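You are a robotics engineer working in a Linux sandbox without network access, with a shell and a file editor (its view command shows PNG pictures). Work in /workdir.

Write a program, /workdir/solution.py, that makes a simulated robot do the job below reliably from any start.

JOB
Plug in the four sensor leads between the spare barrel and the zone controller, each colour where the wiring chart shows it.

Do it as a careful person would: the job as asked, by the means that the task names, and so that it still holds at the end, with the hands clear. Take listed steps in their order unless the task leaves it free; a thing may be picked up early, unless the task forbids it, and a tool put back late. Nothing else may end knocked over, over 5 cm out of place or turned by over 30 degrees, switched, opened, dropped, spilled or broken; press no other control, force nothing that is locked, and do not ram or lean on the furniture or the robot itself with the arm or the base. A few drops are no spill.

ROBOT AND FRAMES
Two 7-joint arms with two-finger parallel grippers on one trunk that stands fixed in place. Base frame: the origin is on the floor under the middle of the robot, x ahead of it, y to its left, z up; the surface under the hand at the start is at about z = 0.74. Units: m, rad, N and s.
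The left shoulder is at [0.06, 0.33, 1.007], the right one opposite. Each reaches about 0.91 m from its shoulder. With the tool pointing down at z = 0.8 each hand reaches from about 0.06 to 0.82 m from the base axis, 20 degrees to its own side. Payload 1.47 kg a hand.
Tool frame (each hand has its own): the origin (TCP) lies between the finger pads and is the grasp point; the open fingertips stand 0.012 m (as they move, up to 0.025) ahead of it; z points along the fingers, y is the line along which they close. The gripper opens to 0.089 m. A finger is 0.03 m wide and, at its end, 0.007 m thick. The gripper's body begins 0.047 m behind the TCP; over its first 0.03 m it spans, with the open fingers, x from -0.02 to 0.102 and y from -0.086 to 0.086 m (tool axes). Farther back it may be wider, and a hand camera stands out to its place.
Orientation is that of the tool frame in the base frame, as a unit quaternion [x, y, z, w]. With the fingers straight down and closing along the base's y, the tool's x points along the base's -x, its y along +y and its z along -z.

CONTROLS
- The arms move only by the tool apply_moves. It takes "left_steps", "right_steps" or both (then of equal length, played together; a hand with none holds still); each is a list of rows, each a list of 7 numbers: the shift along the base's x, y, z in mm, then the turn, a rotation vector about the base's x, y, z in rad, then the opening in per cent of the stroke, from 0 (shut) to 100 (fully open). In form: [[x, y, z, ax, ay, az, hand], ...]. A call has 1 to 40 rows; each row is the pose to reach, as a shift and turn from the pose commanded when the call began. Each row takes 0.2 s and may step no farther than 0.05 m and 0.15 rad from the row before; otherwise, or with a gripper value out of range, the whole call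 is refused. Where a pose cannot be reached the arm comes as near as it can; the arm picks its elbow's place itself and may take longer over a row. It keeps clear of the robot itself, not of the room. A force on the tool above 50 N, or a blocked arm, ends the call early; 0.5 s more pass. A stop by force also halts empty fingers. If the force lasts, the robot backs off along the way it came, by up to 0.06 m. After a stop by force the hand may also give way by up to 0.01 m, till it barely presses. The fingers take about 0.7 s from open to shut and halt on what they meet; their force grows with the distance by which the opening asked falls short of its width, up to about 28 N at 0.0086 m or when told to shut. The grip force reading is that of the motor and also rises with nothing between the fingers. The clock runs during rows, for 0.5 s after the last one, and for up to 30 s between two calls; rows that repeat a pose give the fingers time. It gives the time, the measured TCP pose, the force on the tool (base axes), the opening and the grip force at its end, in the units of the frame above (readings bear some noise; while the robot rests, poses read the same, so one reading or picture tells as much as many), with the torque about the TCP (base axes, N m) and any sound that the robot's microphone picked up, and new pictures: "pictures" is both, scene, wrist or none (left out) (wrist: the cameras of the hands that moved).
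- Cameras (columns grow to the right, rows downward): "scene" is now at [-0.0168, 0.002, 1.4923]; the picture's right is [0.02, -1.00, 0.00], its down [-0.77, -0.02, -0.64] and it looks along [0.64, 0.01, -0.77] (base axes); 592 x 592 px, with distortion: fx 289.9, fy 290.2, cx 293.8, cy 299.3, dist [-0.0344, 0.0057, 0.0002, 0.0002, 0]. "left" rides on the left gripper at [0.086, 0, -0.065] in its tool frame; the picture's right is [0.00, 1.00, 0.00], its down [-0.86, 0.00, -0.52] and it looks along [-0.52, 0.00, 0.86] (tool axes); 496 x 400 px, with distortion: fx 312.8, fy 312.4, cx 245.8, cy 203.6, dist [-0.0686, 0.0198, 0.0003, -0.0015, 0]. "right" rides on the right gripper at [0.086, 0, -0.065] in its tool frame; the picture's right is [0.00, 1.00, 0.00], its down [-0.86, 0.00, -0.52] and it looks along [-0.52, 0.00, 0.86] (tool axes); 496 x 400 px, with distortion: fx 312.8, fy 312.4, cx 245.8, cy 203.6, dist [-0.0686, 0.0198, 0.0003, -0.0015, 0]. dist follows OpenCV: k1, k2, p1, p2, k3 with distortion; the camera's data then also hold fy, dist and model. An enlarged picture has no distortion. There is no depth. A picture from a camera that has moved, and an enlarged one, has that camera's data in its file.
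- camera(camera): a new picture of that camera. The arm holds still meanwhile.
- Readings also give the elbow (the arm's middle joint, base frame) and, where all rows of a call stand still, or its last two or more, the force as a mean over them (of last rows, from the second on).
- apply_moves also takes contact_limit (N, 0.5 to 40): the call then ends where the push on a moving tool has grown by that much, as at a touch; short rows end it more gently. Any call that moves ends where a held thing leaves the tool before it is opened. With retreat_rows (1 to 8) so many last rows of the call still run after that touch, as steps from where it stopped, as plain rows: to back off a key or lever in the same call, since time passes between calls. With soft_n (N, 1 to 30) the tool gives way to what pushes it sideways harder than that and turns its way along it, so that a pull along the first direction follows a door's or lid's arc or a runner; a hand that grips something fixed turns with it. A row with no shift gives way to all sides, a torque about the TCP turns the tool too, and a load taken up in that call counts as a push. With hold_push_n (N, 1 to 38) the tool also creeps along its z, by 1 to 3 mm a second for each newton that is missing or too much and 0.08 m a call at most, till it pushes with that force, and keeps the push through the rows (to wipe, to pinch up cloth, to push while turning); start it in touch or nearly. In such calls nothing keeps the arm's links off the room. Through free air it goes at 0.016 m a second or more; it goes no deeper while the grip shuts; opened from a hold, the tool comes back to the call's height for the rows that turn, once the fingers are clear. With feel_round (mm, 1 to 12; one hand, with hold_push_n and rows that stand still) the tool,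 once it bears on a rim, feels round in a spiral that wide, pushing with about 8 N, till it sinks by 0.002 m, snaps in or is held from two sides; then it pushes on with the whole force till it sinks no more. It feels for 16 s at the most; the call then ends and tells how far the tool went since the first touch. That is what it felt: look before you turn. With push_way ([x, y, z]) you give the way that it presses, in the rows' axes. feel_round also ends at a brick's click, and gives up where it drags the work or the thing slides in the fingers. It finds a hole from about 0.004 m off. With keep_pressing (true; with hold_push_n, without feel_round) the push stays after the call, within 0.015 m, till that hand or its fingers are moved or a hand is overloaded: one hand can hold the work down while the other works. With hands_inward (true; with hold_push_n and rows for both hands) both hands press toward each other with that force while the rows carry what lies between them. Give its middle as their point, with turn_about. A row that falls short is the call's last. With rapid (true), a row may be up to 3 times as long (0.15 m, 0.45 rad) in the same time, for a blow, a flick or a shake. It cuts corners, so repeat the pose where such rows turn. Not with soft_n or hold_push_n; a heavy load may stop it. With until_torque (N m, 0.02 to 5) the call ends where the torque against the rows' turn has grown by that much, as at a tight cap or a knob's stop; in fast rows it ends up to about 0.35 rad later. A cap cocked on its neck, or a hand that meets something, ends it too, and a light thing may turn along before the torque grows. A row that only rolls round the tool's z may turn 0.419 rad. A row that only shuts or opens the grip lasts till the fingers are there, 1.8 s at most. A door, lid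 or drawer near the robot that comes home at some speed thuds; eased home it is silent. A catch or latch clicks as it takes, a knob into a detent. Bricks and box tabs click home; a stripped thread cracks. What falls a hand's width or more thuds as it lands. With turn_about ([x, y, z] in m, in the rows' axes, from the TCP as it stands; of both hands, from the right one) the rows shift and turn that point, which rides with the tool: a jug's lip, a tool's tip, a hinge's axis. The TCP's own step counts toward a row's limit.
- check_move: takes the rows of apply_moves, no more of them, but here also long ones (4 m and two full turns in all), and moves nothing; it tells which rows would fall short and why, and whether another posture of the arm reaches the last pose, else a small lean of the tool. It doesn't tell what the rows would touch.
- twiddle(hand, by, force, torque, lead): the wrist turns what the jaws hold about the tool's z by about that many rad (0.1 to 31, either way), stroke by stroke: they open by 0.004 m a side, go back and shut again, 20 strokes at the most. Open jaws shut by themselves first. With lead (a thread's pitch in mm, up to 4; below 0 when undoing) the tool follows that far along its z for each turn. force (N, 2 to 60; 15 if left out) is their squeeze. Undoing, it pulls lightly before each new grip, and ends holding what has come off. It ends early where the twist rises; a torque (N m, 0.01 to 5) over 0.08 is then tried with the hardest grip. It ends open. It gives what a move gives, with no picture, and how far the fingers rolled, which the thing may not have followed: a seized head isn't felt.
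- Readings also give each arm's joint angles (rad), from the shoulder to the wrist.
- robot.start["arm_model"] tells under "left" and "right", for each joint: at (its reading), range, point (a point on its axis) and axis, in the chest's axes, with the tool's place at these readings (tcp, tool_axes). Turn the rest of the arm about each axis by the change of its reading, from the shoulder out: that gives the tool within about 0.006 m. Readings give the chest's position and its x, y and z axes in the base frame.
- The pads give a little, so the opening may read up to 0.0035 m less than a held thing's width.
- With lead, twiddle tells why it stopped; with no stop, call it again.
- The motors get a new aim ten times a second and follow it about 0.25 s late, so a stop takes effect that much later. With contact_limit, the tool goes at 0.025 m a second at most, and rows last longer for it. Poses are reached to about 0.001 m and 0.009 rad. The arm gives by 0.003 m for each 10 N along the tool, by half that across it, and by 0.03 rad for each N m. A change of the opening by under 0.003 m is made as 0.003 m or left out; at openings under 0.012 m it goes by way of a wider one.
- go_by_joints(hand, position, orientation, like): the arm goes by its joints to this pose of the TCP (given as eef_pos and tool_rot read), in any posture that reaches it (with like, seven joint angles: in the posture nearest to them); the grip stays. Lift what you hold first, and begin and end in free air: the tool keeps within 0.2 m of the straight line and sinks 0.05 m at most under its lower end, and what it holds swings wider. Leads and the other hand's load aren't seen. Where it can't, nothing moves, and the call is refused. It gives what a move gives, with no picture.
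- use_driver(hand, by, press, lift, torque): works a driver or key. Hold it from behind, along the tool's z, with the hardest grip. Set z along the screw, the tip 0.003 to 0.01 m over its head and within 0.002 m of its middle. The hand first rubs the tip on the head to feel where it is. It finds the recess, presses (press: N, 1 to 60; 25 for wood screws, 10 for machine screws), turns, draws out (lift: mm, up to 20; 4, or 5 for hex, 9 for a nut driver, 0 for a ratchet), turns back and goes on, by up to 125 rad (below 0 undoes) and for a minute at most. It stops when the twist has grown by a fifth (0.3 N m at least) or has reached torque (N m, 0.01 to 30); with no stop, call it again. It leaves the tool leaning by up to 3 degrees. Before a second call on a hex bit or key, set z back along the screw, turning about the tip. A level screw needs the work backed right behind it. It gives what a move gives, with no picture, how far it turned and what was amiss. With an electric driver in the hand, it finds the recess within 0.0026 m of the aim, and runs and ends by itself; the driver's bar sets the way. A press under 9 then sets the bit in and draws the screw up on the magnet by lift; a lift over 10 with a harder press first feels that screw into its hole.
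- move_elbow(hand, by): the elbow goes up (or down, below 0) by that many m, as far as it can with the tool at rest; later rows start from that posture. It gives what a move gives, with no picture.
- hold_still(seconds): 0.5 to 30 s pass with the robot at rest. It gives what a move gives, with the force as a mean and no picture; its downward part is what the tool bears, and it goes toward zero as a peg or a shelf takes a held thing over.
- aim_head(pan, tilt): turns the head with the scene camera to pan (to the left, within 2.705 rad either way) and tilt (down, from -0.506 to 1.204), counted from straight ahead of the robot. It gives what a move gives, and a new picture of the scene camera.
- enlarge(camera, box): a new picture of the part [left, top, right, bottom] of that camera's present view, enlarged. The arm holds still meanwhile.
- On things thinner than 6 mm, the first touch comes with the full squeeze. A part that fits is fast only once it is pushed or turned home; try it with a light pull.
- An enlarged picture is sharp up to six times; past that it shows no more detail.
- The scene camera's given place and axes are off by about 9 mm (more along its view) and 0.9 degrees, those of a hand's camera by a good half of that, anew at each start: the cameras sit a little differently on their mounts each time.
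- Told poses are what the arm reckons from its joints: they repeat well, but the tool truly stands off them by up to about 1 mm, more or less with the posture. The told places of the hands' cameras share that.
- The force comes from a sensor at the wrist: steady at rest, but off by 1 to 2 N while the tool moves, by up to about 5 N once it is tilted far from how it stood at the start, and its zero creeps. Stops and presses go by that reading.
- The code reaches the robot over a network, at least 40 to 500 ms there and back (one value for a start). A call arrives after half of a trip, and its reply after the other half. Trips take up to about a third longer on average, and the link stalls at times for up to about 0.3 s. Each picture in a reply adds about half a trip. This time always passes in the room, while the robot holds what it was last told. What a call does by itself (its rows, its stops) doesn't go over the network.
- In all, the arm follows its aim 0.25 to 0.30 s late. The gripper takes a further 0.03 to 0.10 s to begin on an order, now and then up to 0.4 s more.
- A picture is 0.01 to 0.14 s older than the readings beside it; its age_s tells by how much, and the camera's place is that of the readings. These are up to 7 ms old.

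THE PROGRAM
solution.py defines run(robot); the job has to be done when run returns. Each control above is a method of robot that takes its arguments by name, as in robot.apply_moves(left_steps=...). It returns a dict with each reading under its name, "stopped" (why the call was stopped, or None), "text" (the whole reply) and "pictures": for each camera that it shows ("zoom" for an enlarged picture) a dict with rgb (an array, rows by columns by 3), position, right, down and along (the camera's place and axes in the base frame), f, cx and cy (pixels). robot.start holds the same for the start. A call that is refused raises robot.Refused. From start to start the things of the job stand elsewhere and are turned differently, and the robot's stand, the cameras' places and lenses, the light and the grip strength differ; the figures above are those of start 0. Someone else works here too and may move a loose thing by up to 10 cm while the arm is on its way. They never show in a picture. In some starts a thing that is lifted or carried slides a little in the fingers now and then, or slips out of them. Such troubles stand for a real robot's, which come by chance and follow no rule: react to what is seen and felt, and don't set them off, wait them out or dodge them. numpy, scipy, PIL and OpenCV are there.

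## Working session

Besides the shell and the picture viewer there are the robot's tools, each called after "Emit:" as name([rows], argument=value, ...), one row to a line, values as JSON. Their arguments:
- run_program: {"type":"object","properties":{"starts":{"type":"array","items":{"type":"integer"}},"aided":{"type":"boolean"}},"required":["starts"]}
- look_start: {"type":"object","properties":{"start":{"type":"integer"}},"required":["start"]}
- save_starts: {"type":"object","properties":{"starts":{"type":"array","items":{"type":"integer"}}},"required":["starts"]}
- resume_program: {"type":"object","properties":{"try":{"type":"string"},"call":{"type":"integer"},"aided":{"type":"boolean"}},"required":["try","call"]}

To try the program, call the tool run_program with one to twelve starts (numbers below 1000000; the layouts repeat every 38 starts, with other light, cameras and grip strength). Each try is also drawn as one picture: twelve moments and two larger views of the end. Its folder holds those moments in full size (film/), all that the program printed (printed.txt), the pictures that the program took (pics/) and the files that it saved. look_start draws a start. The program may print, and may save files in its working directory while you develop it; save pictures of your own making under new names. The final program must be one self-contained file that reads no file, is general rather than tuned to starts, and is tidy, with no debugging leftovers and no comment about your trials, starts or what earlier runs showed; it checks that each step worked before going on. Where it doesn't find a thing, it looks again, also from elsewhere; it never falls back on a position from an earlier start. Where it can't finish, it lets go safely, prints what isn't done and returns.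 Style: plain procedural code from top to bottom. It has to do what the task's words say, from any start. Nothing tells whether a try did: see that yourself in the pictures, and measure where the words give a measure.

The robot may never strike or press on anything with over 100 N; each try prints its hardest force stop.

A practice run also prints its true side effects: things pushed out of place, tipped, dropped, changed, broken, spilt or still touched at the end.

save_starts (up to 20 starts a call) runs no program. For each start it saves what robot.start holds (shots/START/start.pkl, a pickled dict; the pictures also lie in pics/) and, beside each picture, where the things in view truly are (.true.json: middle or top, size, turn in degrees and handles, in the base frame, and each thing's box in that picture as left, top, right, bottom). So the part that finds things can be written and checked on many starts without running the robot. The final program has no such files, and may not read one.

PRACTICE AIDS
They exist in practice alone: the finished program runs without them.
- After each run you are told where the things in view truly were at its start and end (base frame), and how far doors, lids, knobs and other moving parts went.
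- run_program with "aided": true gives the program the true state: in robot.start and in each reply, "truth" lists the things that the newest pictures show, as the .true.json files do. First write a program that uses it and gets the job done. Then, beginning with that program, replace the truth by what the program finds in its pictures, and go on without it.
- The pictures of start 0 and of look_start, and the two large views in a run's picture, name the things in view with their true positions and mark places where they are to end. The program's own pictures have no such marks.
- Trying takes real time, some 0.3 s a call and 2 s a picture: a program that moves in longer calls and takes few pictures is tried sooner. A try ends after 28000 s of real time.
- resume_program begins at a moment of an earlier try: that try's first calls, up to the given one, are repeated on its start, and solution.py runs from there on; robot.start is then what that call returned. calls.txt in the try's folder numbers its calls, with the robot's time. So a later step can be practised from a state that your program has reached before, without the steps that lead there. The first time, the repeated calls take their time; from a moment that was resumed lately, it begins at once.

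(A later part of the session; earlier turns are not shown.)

View /workdir/tmp/vtray.png

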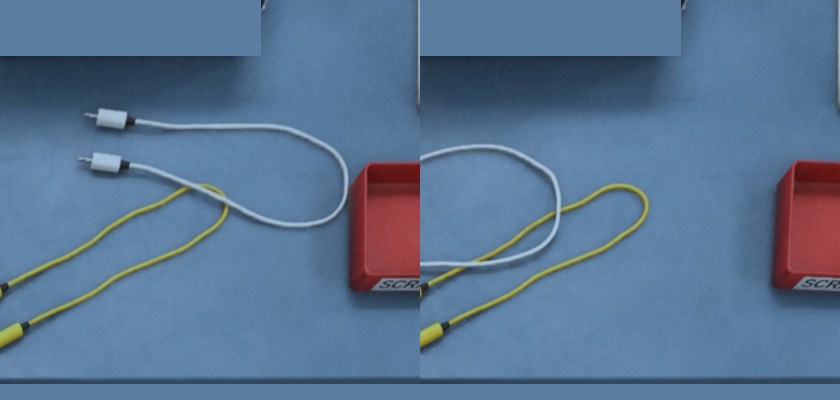

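```bash
cd /workdir; ls; ls src tmp | head -100; wc -l src/*
```

```text
build.sh
log.txt
pics
runs
shots
solution.py
src
start0
tmp
src:
dev_a.py
dev_b.py
dev_c.py
dev_d.py
dev_e.py
dev_s.py
p1_geom.py
p2_fix.py
p3_cal.py
p4_leads.py
p5_move.py
p6_act.py
p7_plan.py

tmp:
a.png
b.png
cal.pkl
cal0.pkl
col.py
data.py
e1.py
e10.py
e11.py
e12.py
e2.py
e3.py
e4.py
e9.py
ed.py
fing.pkl
fing.py
geo.py
kin.py
lays.txt
lib0.py
m0.png
m12.png
m24.png
m36.png
mk_resume.py
mont.py
replay.py
src_021
src_024
src_027
src_029
src_030
src_033
src_035
src_038
src_ctx3
stats.py
t_132.py
t_45.py
t_all.py
t_all2.py
t_blank.py
t_cab.py
t_cal.py
t_cal2.py
t_cal3.py
t_cast.py
t_cmp.py
t_cmp2.py
t_cr.py
t_dir.py
t_fing.py
t_fix.py
t_fix2.py
t_foot.py
t_h.py
t_held.py
t_land.py
t_lay.py
t_lays.py
t_lift.py
t_look.py
t_look2.py
t_look3.py
t_pl2.py
t_pl3.py
t_plan.py
t_plug.py
t_press.py
t_r.py
t_seat.py
t_sock.py
t_st.py
t_tray.py
t_tri.py
t_under.py
t_w.py
t_white.py
t_x.py
tile.py
tri.py
v034.png
v132.png
   80 src/dev_a.py
   12 src/dev_b.py
   58 src/dev_c.py
   23 src/dev_d.py
   12 src/dev_e.py
   15 src/dev_s.py
   73 src/p1_geom.py
  136 src/p2_fix.py
   38 src/p3_cal.py
  154 src/p4_leads.py
  173 src/p5_move.py
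  389 src/p6_act.py
  266 src/p7_plan.py
 1429 total
```

```bash
cd /workdir/src; cat p1*.py p2*.py
```

```text
"""Plugs the four sensor leads in between the spare barrel and the zone controller."""
import collections
import itertools

import cv2
import numpy as np
from scipy import ndimage
from scipy.optimize import least_squares, linear_sum_assignment
from scipy.sparse.csgraph import dijkstra
from scipy.spatial.transform import Rotation

BENCH_Z = 0.740
PLUG_Z = BENCH_Z + 0.0065          # axis of a plug that lies on the bench
CABLE_Z = BENCH_Z + 0.0025         # and of a cable


# ---------------------------------------------------------------- geometry and pictures

def unit(angle):
    """Level unit vector for a heading in degrees."""
    return np.array([np.cos(np.radians(angle)), np.sin(np.radians(angle)), 0.0])


def wrap(angle):
    return (angle + 180.0) % 360.0 - 180.0


def place(points, poses):
    """Points of a thing (n, 3) at each of its poses (..., [x, y, heading]) in the base frame."""
    poses = np.asarray(poses, float)[..., None, :]
    cos, sin = np.cos(np.radians(poses[..., 2])), np.sin(np.radians(poses[..., 2]))
    x, y, z = np.asarray(points, float).T
    return np.stack([poses[..., 0] + cos * x - sin * y, poses[..., 1] + sin * x + cos * y, z + 0 * cos], -1)


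def grid(centre, spans, steps):
    """All combinations of values within spans of centre."""
    axes = [c + s * np.arange(-round(w / s), round(w / s) + 1) for c, w, s in zip(centre, spans, steps)]
    return np.stack(np.meshgrid(*axes, indexing="ij"), -1).reshape(-1, len(axes))


def axes_of(view):
    return np.array([view["right"], view["down"], view["along"]], float)


def project(view, points):
    """Pixels (column, row) of points in a picture."""
    local = (np.asarray(points) - view["position"]) @ axes_of(view).T
    depth = np.maximum(local[..., 2], 1e-3)
    x, y = local[..., 0] / depth, local[..., 1] / depth
    if view.get("dist") is not None:
        k1, k2, p1, p2, k3 = view["dist"]
        r = x * x + y * y
        gain = 1 + r * (k1 + r * (k2 + r * k3))
        x, y = x * gain + 2 * p1 * x * y + p2 * (r + 2 * x * x), y * gain + p1 * (r + 2 * y * y) + 2 * p2 * x * y
    return np.stack([view["cx"] + view["f"] * x, view["cy"] + view.get("fy", view["f"]) * y], -1)


def sample(image, pixels):
    """Values of a one-channel image at pixels (..., [column, row])."""
    return ndimage.map_coordinates(image, [pixels[..., 1], pixels[..., 0]], order=1, mode="nearest")


def blur(image, sigma):
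    return cv2.GaussianBlur(image.astype(np.float32), (0, 0), sigma)


def correlation(values, pattern):
    values = values - values.mean(-1, keepdims=True)
    pattern = pattern - pattern.mean()
    return values @ pattern / (np.linalg.norm(values, axis=-1) * np.linalg.norm(pattern) + 1e-9)


# ---------------------------------------------------------------- barrel, controller and chart
# A fixture's frame: origin on the floor under the middle of its row of sockets, x into the sockets.

SOCKETS = {"barrel": "1234", "controller": "ABCD"}
PITCH = {"barrel": 0.066, "controller": 0.058}
SOCKET_Z = {"barrel": BENCH_Z + 0.062, "controller": BENCH_Z + 0.038}
HALF_WIDTH = {"barrel": 0.147, "controller": 0.123}
FOOT = {"barrel": 0.026, "controller": 0.0}      # where it begins on the bench, behind the sockets
fixtures = {}    # pose [x, y, heading] of each, once found
station = {}     # the bench's front edge (x) and left end (y), and the wiring that the chart shows
COLOURS = ("red", "yellow", "green", "white")


def socket_points(fixture):
    return np.array([[0.0, (1.5 - k) * PITCH[fixture], SOCKET_Z[fixture]] for k in range(4)])


def fixture_pattern(fixture):
    """Points on the fixture's front and top, and about how bright each is."""
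    points, shades = [], []
    for y in np.arange(-HALF_WIDTH[fixture] + 0.003, HALF_WIDTH[fixture], 0.006):
        side = min(abs(y - socket_points(fixture)[:, 1]))
        if fixture == "controller":
            spots = [(0, z, 0.0 if side < 0.024 and 0.074 < z < 0.102 else 0.15) for z in np.arange(0.004, 0.112, 0.008)]
            spots += [(x, 0.125, 1.0 if side < 0.017 and 0.01 < x < 0.038 else 0.8) for x in np.arange(0.004, 0.06, 0.008)]
            spots += [(-0.005, 0.0, 0.3), (-0.012, 0.0, 0.3)]
        else:
            spots = [(0, z, 0.65 if side < 0.02 else 0.2) for z in np.arange(0.05, 0.1, 0.008)]
            spots += [(x, 0.102, 0.65 if side < 0.006 else 0.95) for x in np.arange(0.004, 0.033, 0.008) if side < 0.02]
            spots += [(0.07, 0.105, 0.1 if abs(y) > 0.132 else 0.55), (0.055, 0.1, 0.1 if abs(y) > 0.132 else 0.55)]
            spots += [(0.02, 0.0, 0.3), (0.012, 0.0, 0.3)]
        points += [[x, y, BENCH_Z + z] for x, z, _ in spots]
        shades += [shade for _, _, shade in spots]
    return np.array(points), np.array(shades)


def find_fixture(view, fixture):
    """Rough pose of a fixture in the head camera's picture, and how well it matches."""
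    points, shades = fixture_pattern(fixture)
    grey = blur(view["rgb"].min(2), view["f"] * 0.003)
    pose = [0.58, 0.0, 0.0]
    for spans, steps in (((0.22, 0.45, 0), (0.006, 0.006, 1)), ((0.012, 0.012, 12), (0.002, 0.002, 2))):
        poses = grid(pose, spans, steps)
        scores = np.concatenate([correlation(sample(grey, project(view, place(points, part))), shades)
                                 for part in np.array_split(poses, 40)])
        pose = poses[scores.argmax()]
    return pose, scores.max()


def find_sockets(view, fixture, pose):
    """Exact pose of a fixture from its four holes in a hand camera's picture, and how well they match."""
    radii = np.repeat([0.0009, 0.0023, 0.004, 0.0058], 8)
    turn = np.arange(32) * np.pi / 4 + np.repeat(np.arange(4), 8) * np.pi / 8
    rings = np.stack([0 * radii, radii * np.cos(turn), radii * np.sin(turn)], -1)
    shades = np.repeat([0.3, 1.0, 0.0, 0.0] if fixture == "controller" else [0.0, 0.4, 1.0, 1.0], 8)
    points = (socket_points(fixture)[:, None] + rings).reshape(-1, 3)
    grey, best = blur(view["rgb"].mean(2), 0.6), np.r_[pose, 0.0]
    for spans, steps in (((0.045, 0.04, 4, 0), (0.0015, 0.001, 1, 1)), ((0.004, 0.001, 1, 0.003), (0.0005, 0.0005, 0.25, 0.0005))):
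        poses = grid(best, spans, steps)
        scores = np.concatenate([
            correlation(sample(grey, project(view, place(points, part[:, :3]) + part[:, None, 3:] * [0, 0, 1])).reshape(-1, 4, 32),
                        shades).mean(1) for part in np.array_split(poses, 40)])
        best = poses[scores.argmax()]
    return best[:3], scores.max()


def find_edge(view, pose):
    """Where the bench's top ends in front of the controller."""
    x, y = np.meshgrid(np.arange(pose[0] - 0.42, pose[0] - 0.2, 0.002), pose[1] + np.linspace(-0.15, 0.4, 56), indexing="ij")
    light = np.log(sample(blur(view["rgb"][..., 2], 0.7), project(view, np.stack([x, y, BENCH_Z + 0 * x], -1))) + 20)
    shade = np.percentile(light, 70, axis=1)
    like_top = shade > np.median(shade[-30:]) - 0.25
    return x[np.flatnonzero(np.r_[True, ~like_top[1:-30]]).max(), 0]


def blueness(rgb):
    return np.log((rgb[..., 2] + 4.0) / (rgb[..., 0] + 4.0))


def find_end(view, pose):
    """Where the blue bench ends, left of the barrel, and the table beside it begins."""
    x, y = np.meshgrid(pose[0] - np.linspace(0.1, 0.28, 30), pose[1] + np.arange(0.0, 0.5, 0.002))
    blue = np.median(sample(blueness(view["rgb"]), project(view, np.stack([x, y, BENCH_Z + 0 * x], -1))), 1)
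    return y[np.cumsum(blue - np.median(blue[:50]) + 0.2).argmax(), 0]


def glyph_shape(mask):
    x, y, width, height = cv2.boundingRect(mask)
    return blur(cv2.resize(mask[y:y + height, x:x + width].astype(np.float32), (16, 24), interpolation=cv2.INTER_AREA), 1.0).ravel()


def read_glyphs(masks, names):
    """Which of the names each glyph shows; every name occurs once."""
    match = [[correlation(glyph_shape(mask), glyph_shape(cv2.putText(
        np.zeros((140, 140), np.uint8), name, (20, 110), cv2.FONT_HERSHEY_SIMPLEX, 4, 1, 18))) for name in names] for mask in masks]
    rows, columns = linear_sum_assignment(match, maximize=True)
    return columns, np.array(match)[rows, columns].min()


def read_chart(view, middle):
    """For each colour the socket (0 to 3) on the barrel and on the controller; None if the chart isn't legible."""
    z, y = np.meshgrid(np.arange(0.25, -0.25, -0.001), np.arange(0.35, -0.35, -0.001), indexing="ij")
    pixels = project(view, middle + np.stack([0 * y, y, z], -1)).astype(np.float32)
    sheet = cv2.remap(view["rgb"], pixels, None, cv2.INTER_LINEAR).astype(np.float32)
    light = blur(sheet.max(2), 0.8)
    paper = cv2.morphologyEx(light, cv2.MORPH_CLOSE, np.ones((25, 25)))
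    ink = cv2.morphologyEx(np.uint8((light < 0.5 * paper) & (paper > 0.55 * np.percentile(light, 90))), cv2.MORPH_OPEN, np.ones((3, 3)))
    count, labels, boxes, centres = cv2.connectedComponentsWithStats(ink)
    glyphs = []
    for k in range(1, count):
        left, top, width, height = boxes[k, :4]
        around = np.s_[max(top - 5, 0):top + height + 5, max(left - 9, 0):left + width + 9]
        beside = labels[around] != k
        if (22 < height < 48 and 5 < width < height and ink[around][beside].mean() < 0.03
                and np.percentile(light[around][beside], 30) > 0.6 * paper[around].max()):
            glyphs.append(k)
    columns = [sorted((j for j in glyphs if abs(centres[j, 0] - centres[k, 0]) < 20), key=lambda j: centres[j, 1]) for k in glyphs]
    columns = sorted({tuple(column) for column in columns if len(column) == 4}, key=lambda column: centres[column[0], 0])
    if len(columns) != 2:
        return None
    (digits, digit_match), (letters, letter_match) = [
        read_glyphs([np.uint8(labels == k) for k in column], names) for column, names in zip(columns, SOCKETS.values())]
    bars = []
    for start, end in zip(centres[list(columns[0])], centres[list(columns[1])]):
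        line = np.linspace(start, end, 41)[8:-8]
        strips = np.log(np.array([[np.median(sample(sheet[..., c], line + [0, dz])) for c in range(3)] for dz in range(-6, 7)]) + 6)
        strips = strips - np.log(np.median(sheet[light > 0.9 * np.percentile(light, 90)], 0) + 6)
        tints = -np.diff(strips)
        bars.append(tints[np.linalg.norm(tints, axis=1).argmax()])
    wanted = np.array([[1.4, 0.0], [0.2, 1.2], [-1.1, 0.5], [0.0, 0.0]])
    rows = linear_sum_assignment(np.linalg.norm(wanted[:, None] - np.array(bars), axis=2))[1]
    if min(digit_match, letter_match) < 0.3:
        return None
    return {colour: {"barrel": int(digits[row]), "controller": int(letters[row])} for colour, row in zip(COLOURS, rows)}
```

```bash
cd /workdir/src; cat p3*.py p4*.py p5*.py
```

```text
# ---------------------------------------------------------------- hand cameras

# Edges of a wide open finger: from, to (mm, tool frame) and the way off the finger.
FINGER_EDGES = [((14.9, 52.0, -3.0), (14.9, 51.9, 10.0), (0, 1, 0)), ((14.9, 47.4, 11.9), (14.9, 50.4, 11.9), (0, 0, 1)),
                ((11.0, 44.1, 10.9), (-11.0, 44.2, 10.9), (0, -1, 0)), ((-15.5, 44.9, 7.0), (-15.5, 44.9, -16.0), (0, -1, 0))]


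def corrected(view, error):
    """The picture with its camera shifted and turned by a mounting error, given in the camera's axes."""
    axes = axes_of(view)
    right, down, along = Rotation.from_rotvec(error[3:]).as_matrix() @ axes
    return dict(view, position=view["position"] + error[:3] @ axes, right=right, down=down, along=along)


def fit_mount(view):
    """A hand camera's mounting error from a picture of its open fingers (camera's place in the tool frame).
    Also gives how clearly the fingers stand out."""
    rows = [np.array([a + share * (b - a), b - a, off]) * [1, side, 1] / 1000
            for a, b, off in np.array(FINGER_EDGES) for side in (1, -1) for share in np.linspace(0, 1, 8)]
    points, along, off = np.moveaxis(np.array(rows), 1, 0)
    pixels = project(view, points)
    across = (project(view, points + 0.1 * along) - pixels)[:, ::-1] * [1, -1]
    across *= np.sign(np.sum(across * (project(view, points + off) - pixels), 1))[:, None]
    across /= np.linalg.norm(across, axis=1, keepdims=True)
    grey, shift, roll = blur(view["rgb"].max(2), 0.8), np.zeros(3), 0.0
    for span, step, rolls, gap in ((0.018, 0.001, [0], 3), (0.003, 0.0005, range(-4, 5), 2), (0.0008, 0.0002, (-0.5, 0, 0.5), 1.2)):
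        shifts, best = grid(shift, (span,) * 3, (step,) * 3), (-np.inf,)
        for angle in roll + 0.004 * np.array(rolls):
            pixels = project(corrected(view, np.array([0, 0, 0, 0, 0, angle])), points - shifts[:, None])
            inside = sample(grey, pixels - gap * across)
            rise = sample(grey, pixels + gap * across) - inside
            contrast = (rise / (abs(rise) + 60)).mean(1)
            if contrast.max() > best[0]:
                best = contrast.max(), shifts[contrast.argmax()], angle
        clearness, shift, roll = best
    return np.r_[axes_of(view) @ shift, 0, 0, roll], clearness


# ---------------------------------------------------------------- leads on the bench
# A plug's frame: origin in the middle of its coloured body, x toward the pin.

HUES = {"red": (8, 30, 0.25, 0.8), "yellow": (76, 24, 0.45, 1.0), "green": (140, 35, 0.2, 0.6)}
PALE = ("yellow", "white")         # these don't stand out on the wooden table beside the bench
CELL = 0.001


def patch(xs, ys):
    """Points at plug height, given in millimetres."""
    return np.array([[x / 1000, y / 1000, PLUG_Z] for x in xs for y in ys])


def colour_layers(tint, contrast):
    """How much each cell looks like each lead, from its log colour against the whole bench and against the bench around it."""
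    a, b = tint[..., 0] - tint[..., 1], tint[..., 1] - tint[..., 2]
    strength, hue = np.hypot(a, b), np.degrees(np.arctan2(b, a))
    layers = {name: np.clip((strength - low) / (high - low), 0, 1) * (abs(wrap(hue - middle)) < width)
              for name, (middle, width, low, high) in HUES.items()}
    pale = np.minimum((contrast[..., 0] - 0.14) / 0.24, (0.92 * contrast[..., 0] - contrast[..., 2] - 0.04) / 0.07)
    layers["white"] = np.clip(pale, 0, 1) * np.clip((0.7 - strength) / 0.15, 0, 1) * (b > -0.05)
    return {name: ndimage.grey_opening(layer.astype(np.float32), (2, 2)) for name, layer in layers.items()}


def disc(diameter):
    return cv2.getStructuringElement(cv2.MORPH_ELLIPSE, (diameter, diameter))


def in_frame(points, pose):
    """Level coordinates of points as seen from a pose: ahead, and to the left."""
    offset = np.asarray(points)[..., :2] - pose[:2]
    return offset @ unit(pose[2])[:2], offset @ unit(pose[2] + 90)[:2]


def with_taken(bench):
    """The map with a layer for where anything lies."""
    return dict(bench, taken=np.float32(np.any([bench["other"]] + [bench[colour] > 0.4 for colour in COLOURS], 0)))


def bench_colour(view):
    """The colour that the bench has in this picture, where it is the bluest large thing."""
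    rgb = blur(view["rgb"], 2.0)
    lit = rgb[rgb[..., 2] > 45]
    return np.median(lit[blueness(lit) > np.percentile(blueness(lit), 95) - 0.2], 0)


def bench_map(views, low, high, height=PLUG_Z):
    """The bench between two corners as seen from straight above, with one layer for each lead."""
    x, y = np.meshgrid(np.arange(low[0], high[0], CELL), np.arange(low[1], high[1], CELL), indexing="ij")
    points = np.stack([x, y, np.full_like(x, height)], -1)
    tint, margin, lit = np.zeros(points.shape, np.float32), np.zeros(x.shape), np.zeros(x.shape, bool)
    for view in views:
        pixels = project(view, points).astype(np.float32)
        inside = np.minimum(pixels, np.array(view["rgb"].shape[1::-1]) - 1 - pixels).min(-1)
        rgb = cv2.remap(blur(view["rgb"], 0.6), pixels, None, cv2.INTER_LINEAR)
        best = inside > margin
        tint[best] = np.log((rgb[best] + 6) / (bench_colour(view) + 6))
        margin[best], lit[best] = inside[best], rgb[best][:, 2] > 41
    unseen = margin <= 0
    behind_shoulders = np.hypot(x - 0.1, abs(y) - 0.51) < 0.125
    hidden = unseen | behind_shoulders | (x < station["edge"] - 0.008)
    for fixture, pose in fixtures.items():
        ahead, left = in_frame(points, pose)
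        hidden |= (ahead > FOOT[fixture] - 0.006) & (abs(left) < HALF_WIDTH[fixture] + 0.018)
    tint[hidden] = 0
    around = cv2.medianBlur(np.clip(128 + 60 * tint, 0, 255).astype(np.uint8), 49)
    contrast = np.where(hidden[..., None], 0, tint - (around.astype(np.float32) - 128) / 60)
    layers = colour_layers(tint, contrast)
    blue = lit & (tint[..., 2] - tint[..., :2].max(-1) > -0.17)
    foreign = ~blue & ~hidden & (x > station["edge"] + 0.006)
    other = cv2.dilate(cv2.morphologyEx(np.uint8(foreign | unseen), cv2.MORPH_OPEN, disc(41)) & foreign, disc(5)) > 0
    layers["white"][cv2.dilate(np.uint8(other), disc(31)) > 0] = 0
    layers["yellow"][y > station["end"] - 0.01] = 0
    other &= y < station["end"] - 0.02
    for layer in layers.values():
        bulky = cv2.dilate(cv2.morphologyEx(np.uint8((layer > 0.3) | unseen), cv2.MORPH_OPEN, disc(37)), disc(15)) > 0
        layer[bulky] = 0
    return with_taken({"low": np.array(low[:2]), "points": points, "other": other, "tint": tint,
                       "dark": np.clip((-contrast.max(-1) - 0.2) / 0.5, 0, 1), **layers})


def cells(bench, points):
    """Where points lie in a map, as (column, row)."""
    return ((np.asarray(points)[..., :2] - bench["low"]) / CELL)[..., ::-1]


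def layer_at(bench, layer, points, poses):
    """Mean of a map's layer over a patch of points, for each of the patch's poses."""
    return sample(layer, cells(bench, place(points, poses))).mean(-1)


def find_plugs(bench, colour):
    """Plugs of one colour in a map, the clearest first: each as [x, y, heading]."""
    body, dark, thick = blur(bench[colour], 1.5), blur(bench["dark"], 1.0), blur(bench[colour], 3.5)
    cord = cv2.dilate(body, disc(9))
    parts = ((body, patch(range(-12, 13, 3), (-4.5, 0, 4.5)), 1.0),
             (body, patch(range(-12, 13, 4), (-10, 10)), -0.5),
             (body, patch((-18, 18), (-5, -3, 3, 5)), -0.4),
             (dark, patch((-22, -20, -18), (0,)), 0.5),
             (cord, patch((-38, -34), (0,)), 0.08),
             (cord, patch((34, 38), (0,)), -0.08))
    found = []
    while thick.max() > 0.72 and len(found) < 12:
        row, column = np.unravel_index(thick.argmax(), thick.shape)
        cv2.circle(thick, (int(column), int(row)), 9, 0, -1)
        pose = [*bench["points"][row, column, :2], 0.0]
        for spans, steps in (((0.009, 0.009, 180), (0.003, 0.003, 12)), ((0.003, 0.003, 12), (0.001, 0.001, 3)),
                             ((0.001, 0.001, 3), (0.0005, 0.0005, 1))):
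            poses = grid(pose, spans, steps)
            scores = sum(weight * layer_at(bench, layer, points, poses) for layer, points, weight in parts)
            pose = poses[scores.argmax()]
        found.append((scores.max(), pose))
    plugs = []
    for score, pose in sorted(found, key=lambda item: -item[0]):
        if score > 0.8 and all(np.linalg.norm(pose[:2] - other[:2]) > 0.012 for other in plugs):
            plugs.append(pose)
    return np.array(plugs).reshape(-1, 3)


def find_cable(bench, colour):
    """Poses along the middle of a lead's cable, every few millimetres; each heads one way or the other along it.
    Short bits, such as bright pins, are left out."""
    soft = blur(bench[colour], 2.0)
    slope_x, slope_y = np.gradient(soft)
    across = 0.5 * np.arctan2(blur(2 * slope_x * slope_y, 5.0), blur(slope_x ** 2 - slope_y ** 2, 5.0))
    seen = soft > 0.25
    poses = np.c_[bench["points"][seen][:, :2], np.degrees(across[seen]) + 90]
    middle, left, right, far = [layer_at(bench, soft, patch(xs, ys), poses) for xs, ys in (
        ((0,), (0,)), ((0,), (1,)), ((0,), (-1,)), ((-3, 3), (-6, 6)))]
    line = layer_at(bench, soft, patch(range(-9, 10, 3), (0,)), poses)
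    poses = poses[(middle >= left) & (middle >= right) & (far < 0.4 * middle) & (line > 0.2)]
    poses = poses[np.unique(np.floor(poses[:, :2] / 0.004), axis=0, return_index=True)[1]]
    apart = np.linalg.norm(poses[:, None, :2] - poses[:, :2], axis=2)
    return poses[np.all([(abs(apart - length) < 0.007).sum(1) > 1 for length in (0.022, 0.054)], 0)]


def trace(cable, starts):
    """How far each pose of a cable is from the nearest of the starts, along the cable."""
    points = np.r_[starts[:, :2], cable[:, :2]]
    gaps = np.linalg.norm(points[:, None] - points, axis=2)
    return dijkstra(gaps + 4 * np.maximum(gaps - 0.016, 0) + 1e-6, indices=range(len(starts)), min_only=True)[len(starts):]


def crossings(bench, upper, lower):
    """In how many places the one lead lies on top of the other, which shows on both sides of it."""
    below = blur(bench[lower], 0.8)
    found = (blur(bench[upper], 0.8) > 0.6) & (below < 0.25) & (cv2.dilate(below, disc(21)) > 0.5)
    poses = bench["points"][found][:, None] * [1, 1, 0] + grid((0, 0, 90), (0, 0, 90), (1, 1, 10))
    sides = [[layer_at(bench, below, patch(side * np.array(xs), (0,)), poses) for side in (1, -1)] for xs in ((5, 7, 9), (10, 13, 16))]
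    broken = layer_at(bench, below, patch((0,), range(-6, 7)), poses) < 0.1
    found[found] = ((np.min(sides, 1).max(0) > 0.5) & broken).any(1)
    return cv2.connectedComponents(cv2.dilate(np.uint8(found), disc(9)))[0] - 1


# ---------------------------------------------------------------- moving and looking

FIXTURES = {"left": "barrel", "right": "controller"}     # which hand serves which
SIDE = {"left": 1.0, "right": -1.0}
PARKED = {hand: np.array([0.30, 0.46 * side, BENCH_Z + 0.31, 0.0, 6.0]) for hand, side in SIDE.items()}
LOOKOUTS = ((0.0, 0.95), (0.2, 0.85), (-0.2, 0.85))      # pan and tilt of the head
arms = {}        # for each hand: the commanded pose [x, y, z, yaw, lean], rotation and grip, and its camera's error
head = {}        # the head camera's error, and a wide picture from where it now looks
latest = {}      # the last readings
snaps = []       # times at which a plug was heard to snap in


def tool_rotation(yaw, lean):
    """Fingers down, camera behind as seen along yaw; lean tips the fingers forward (degrees)."""
    return Rotation.from_euler("ZY", [yaw, 180.0 - lean], degrees=True)


def measured_pose(hand):
    yaw, pitch, _ = (Rotation.from_quat(latest[hand + "_tool_rot"]) * tool_rotation(0, 0).inv()).as_euler("ZYX", degrees=True)
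    return np.r_[latest[hand + "_eef_pos"], arms[hand]["pose"][3] + wrap(yaw - arms[hand]["pose"][3]), -pitch]


def take_readings(hand):
    """Goes on from where the hand is measured to be, as the robot does after a stop."""
    arms[hand].update(pose=measured_pose(hand), rotation=Rotation.from_quat(latest[hand + "_tool_rot"]))


def rows_along(hand, poses):
    arm = arms[hand]
    return [[*(1000 * (pose[:3] - arm["pose"][:3])).tolist(),
             *(tool_rotation(*pose[3:]) * arm["rotation"].inv()).as_rotvec().tolist(), float(arm["grip"])] for pose in poses]


def apply_moves(robot, **arguments):
    latest.update(robot.apply_moves(**arguments))
    if "snap" in latest["text"].partition("heard:")[2]:
        snaps.append(latest["time"])


def move_hands(robot, goals, step=0.035, settle=0, pushing=False, **options):
    """Moves hands in straight lines to their goals, each [x, y, z, yaw, lean]. Tells whether the move ran to its end."""
    starts = np.array([arms[hand]["pose"] for hand in goals])
    ways = np.array(list(goals.values())) - starts
    count = int(max(np.linalg.norm(ways[:, :3], axis=1).max() / step, np.linalg.norm(ways[:, 3:], axis=1).max() / 7.0)) + 1
    shares = np.r_[np.linspace(0, 1, count + 1)[1:], np.ones(settle)]
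    for part in np.array_split(shares, max(len(shares) // 40, int(abs(ways[:, 3]).max() // 160)) + 1):
        paths = {hand: start + np.outer(part, way) for hand, start, way in zip(goals, starts, ways)}
        apply_moves(robot, **{hand + "_steps": rows_along(hand, path) for hand, path in paths.items()}, **options)
        cut_short = bool(latest["stopped"]) or "out of reach" in latest["text"]
        for hand, path in paths.items():
            arms[hand].update(pose=path[-1], rotation=tool_rotation(*path[-1, 3:]))
            if cut_short or (not pushing and np.linalg.norm(latest[hand + "_eef_pos"] - path[-1, :3]) > 0.002):
                take_readings(hand)
        if cut_short:
            return False
    return True


def move(robot, hand, position=None, yaw=None, lean=None, grip=None, **options):
    """Moves one hand; what isn't given stays."""
    arm = arms[hand]
    arm["grip"] = arm["grip"] if grip is None else grip
    goal = [old if new is None else new for old, new in zip((arm["pose"][:3], *arm["pose"][3:]), (position, yaw, lean))]
    return move_hands(robot, {hand: np.hstack(goal)}, **options)


def hand_view(robot, hand):
    return corrected(robot.camera(camera=hand)["pictures"][hand], arms[hand]["error"])


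def way_between(start, goal):
    """The two legs from one pose to another. A long turn is over after the first, well away from the goal."""
    share = 1.0 if abs(goal[3] - start[3]) > 90 else 0.55
    return [start + [0.55, 0.55, 0.55, share, 1.0] * (goal - start), goal]


def rehearse(robot, legs):
    """Tells whether the arms can make these moves, each (hand, pose), one after the other. The hands' lean stays."""
    rows, changes = {hand + "_steps": [] for hand in SIDE}, {hand: np.zeros(5) for hand in SIDE}
    for moving, pose in legs:
        changes[moving] = pose - arms[moving]["pose"]
        for hand, change in changes.items():
            rows[hand + "_steps"].append([*(1000 * change[:3]).tolist(), 0.0, 0.0, float(np.radians(change[3])), arms[hand]["grip"]])
    return "fall short" not in robot.check_move(**rows)["text"]


def park(robot, hands=tuple(SIDE)):
    """Takes the hands up and aside, out of the head camera's way."""
    away = {hand: PARKED[hand] for hand in hands if np.linalg.norm(arms[hand]["pose"][:3] - PARKED[hand][:3]) > 0.005}
    if not away:
        return
    move_hands(robot, {hand: way_between(spot, arms[hand]["pose"])[0] for hand, spot in away.items()}, step=0.025)
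    move_hands(robot, away)
    for hand, spot in away.items():
        joints = np.array(latest[hand + "_joint angles"])
        usual = arms[hand].setdefault("parked", joints)
        if np.linalg.norm(arms[hand]["pose"][:3] - spot[:3]) > 0.005 or abs(joints - usual).max() > 0.25:
            move(robot, hand, [*arms[hand]["pose"][:2], spot[2]])
            try:
                latest.update(robot.go_by_joints(hand=hand, position=spot[:3].tolist(), like=usual.tolist(),
                                                 orientation=tool_rotation(*spot[3:]).as_quat().tolist()))
            except robot.Refused:
                move_hands(robot, {hand: spot})
            else:
                arms[hand]["pose"] = spot
                take_readings(hand)


def calibrate(robot, hand, position):
    """Finds how the hand's camera truly sits, from its open fingers against the bench."""
    move(robot, hand, position, yaw=0.0, lean=0.0, grip=100, settle=4)
    view = robot.camera(camera=hand)["pictures"][hand]
    to_tool = Rotation.from_quat(latest[hand + "_tool_rot"]).inv()
    right, down, along = to_tool.apply(axes_of(view))
    arms[hand]["error"], clearness = fit_mount(
        dict(view, position=to_tool.apply(view["position"] - latest[hand + "_eef_pos"]), right=right, down=down, along=along))
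    return clearness


def head_zoom(robot, wide, points):
    """An enlarged picture of the head camera that takes in these points."""
    pixels = np.clip(project(wide, points), 0, np.array(wide["rgb"].shape[1::-1]) - 1)
    box = [int(v) for v in (*pixels.min(0), *pixels.max(0))]
    return corrected(robot.enlarge(camera="scene", box=box)["pictures"]["zoom"], head["error"])


def view_bench(robot):
    """Enlarged pictures of each hand's half of the bench, and the map that they make."""
    face = max(pose[0] for pose in fixtures.values())
    low, high = (station["edge"] - 0.03, fixtures["controller"][1] - 0.30), (face + 0.05, fixtures["barrel"][1] + 0.33)
    middle = (low[1] + high[1]) / 2
    views = {hand: head_zoom(robot, head["wide"], [[x, y, z] for x, z in ((low[0], PLUG_Z), (high[0], PLUG_Z + 0.03)) for y in ys])
             for hand, ys in (("right", (low[1], middle + 0.01)), ("left", (middle - 0.01, high[1])))}
    return views, bench_map(views.values(), low, high)


def find_station(robot):
    """Finds the barrel and the controller, sets the cameras right and reads the chart. Tells whether all that worked."""
    for pan, tilt in LOOKOUTS:
        park(robot)
        wide = robot.aim_head(pan=pan, tilt=tilt)["pictures"]["scene"]
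        rough = {fixture: find_fixture(wide, fixture) for fixture in SOCKETS}
        if min(match for _, match in rough.values()) < 0.6:
            continue
        fixtures.clear()
        for hand, fixture in FIXTURES.items():
            pose = rough[fixture][0]
            for ahead, left in ((-0.24, 0.0), (-0.20, -0.08 * SIDE[hand]), (-0.27, -0.04 * SIDE[hand])):
                if calibrate(robot, hand, place([[ahead, left, BENCH_Z + 0.09]], pose)[0]) > 0.35:
                    break
            for ahead, height in ((-0.107, 0.158), (-0.125, 0.15), (-0.09, 0.17)):
                move(robot, hand, place([[ahead, 0, BENCH_Z + height]], pose)[0], lean=20.0, settle=4)
                exact, match = find_sockets(hand_view(robot, hand), fixture, pose)
                if match > 0.55:
                    fixtures[fixture] = exact
                    break
            park(robot)
        if len(fixtures) < 2:
            continue
        told, true = [np.array([[*poses[fixture][:2], BENCH_Z + 0.09] for fixture in SOCKETS])
                      for poses in ({name: pose for name, (pose, _) in rough.items()}, fixtures)]
        head["error"] = least_squares(lambda e: np.r_[(project(corrected(wide, e), true) - project(wide, told)).ravel(),
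                                                      e / ([0.005] * 3 + [0.01] * 3)], np.zeros(6), x_scale=0.01).x
        head["wide"] = corrected(wide, head["error"])
        station.update(edge=find_edge(head["wide"], fixtures["controller"]), end=find_end(head["wide"], fixtures["barrel"]))
        chart = np.r_[true.mean(0)[:2], BENCH_Z + 0.24] + 0.19 * unit(fixtures["controller"][2])
        corners = chart + [[0, y, z] for y in (-0.28, 0.28) for z in (-0.2, 0.2)]
        station["wiring"] = read_chart(head_zoom(robot, head["wide"], corners), chart)
        if station["wiring"]:
            return True
    return False
```

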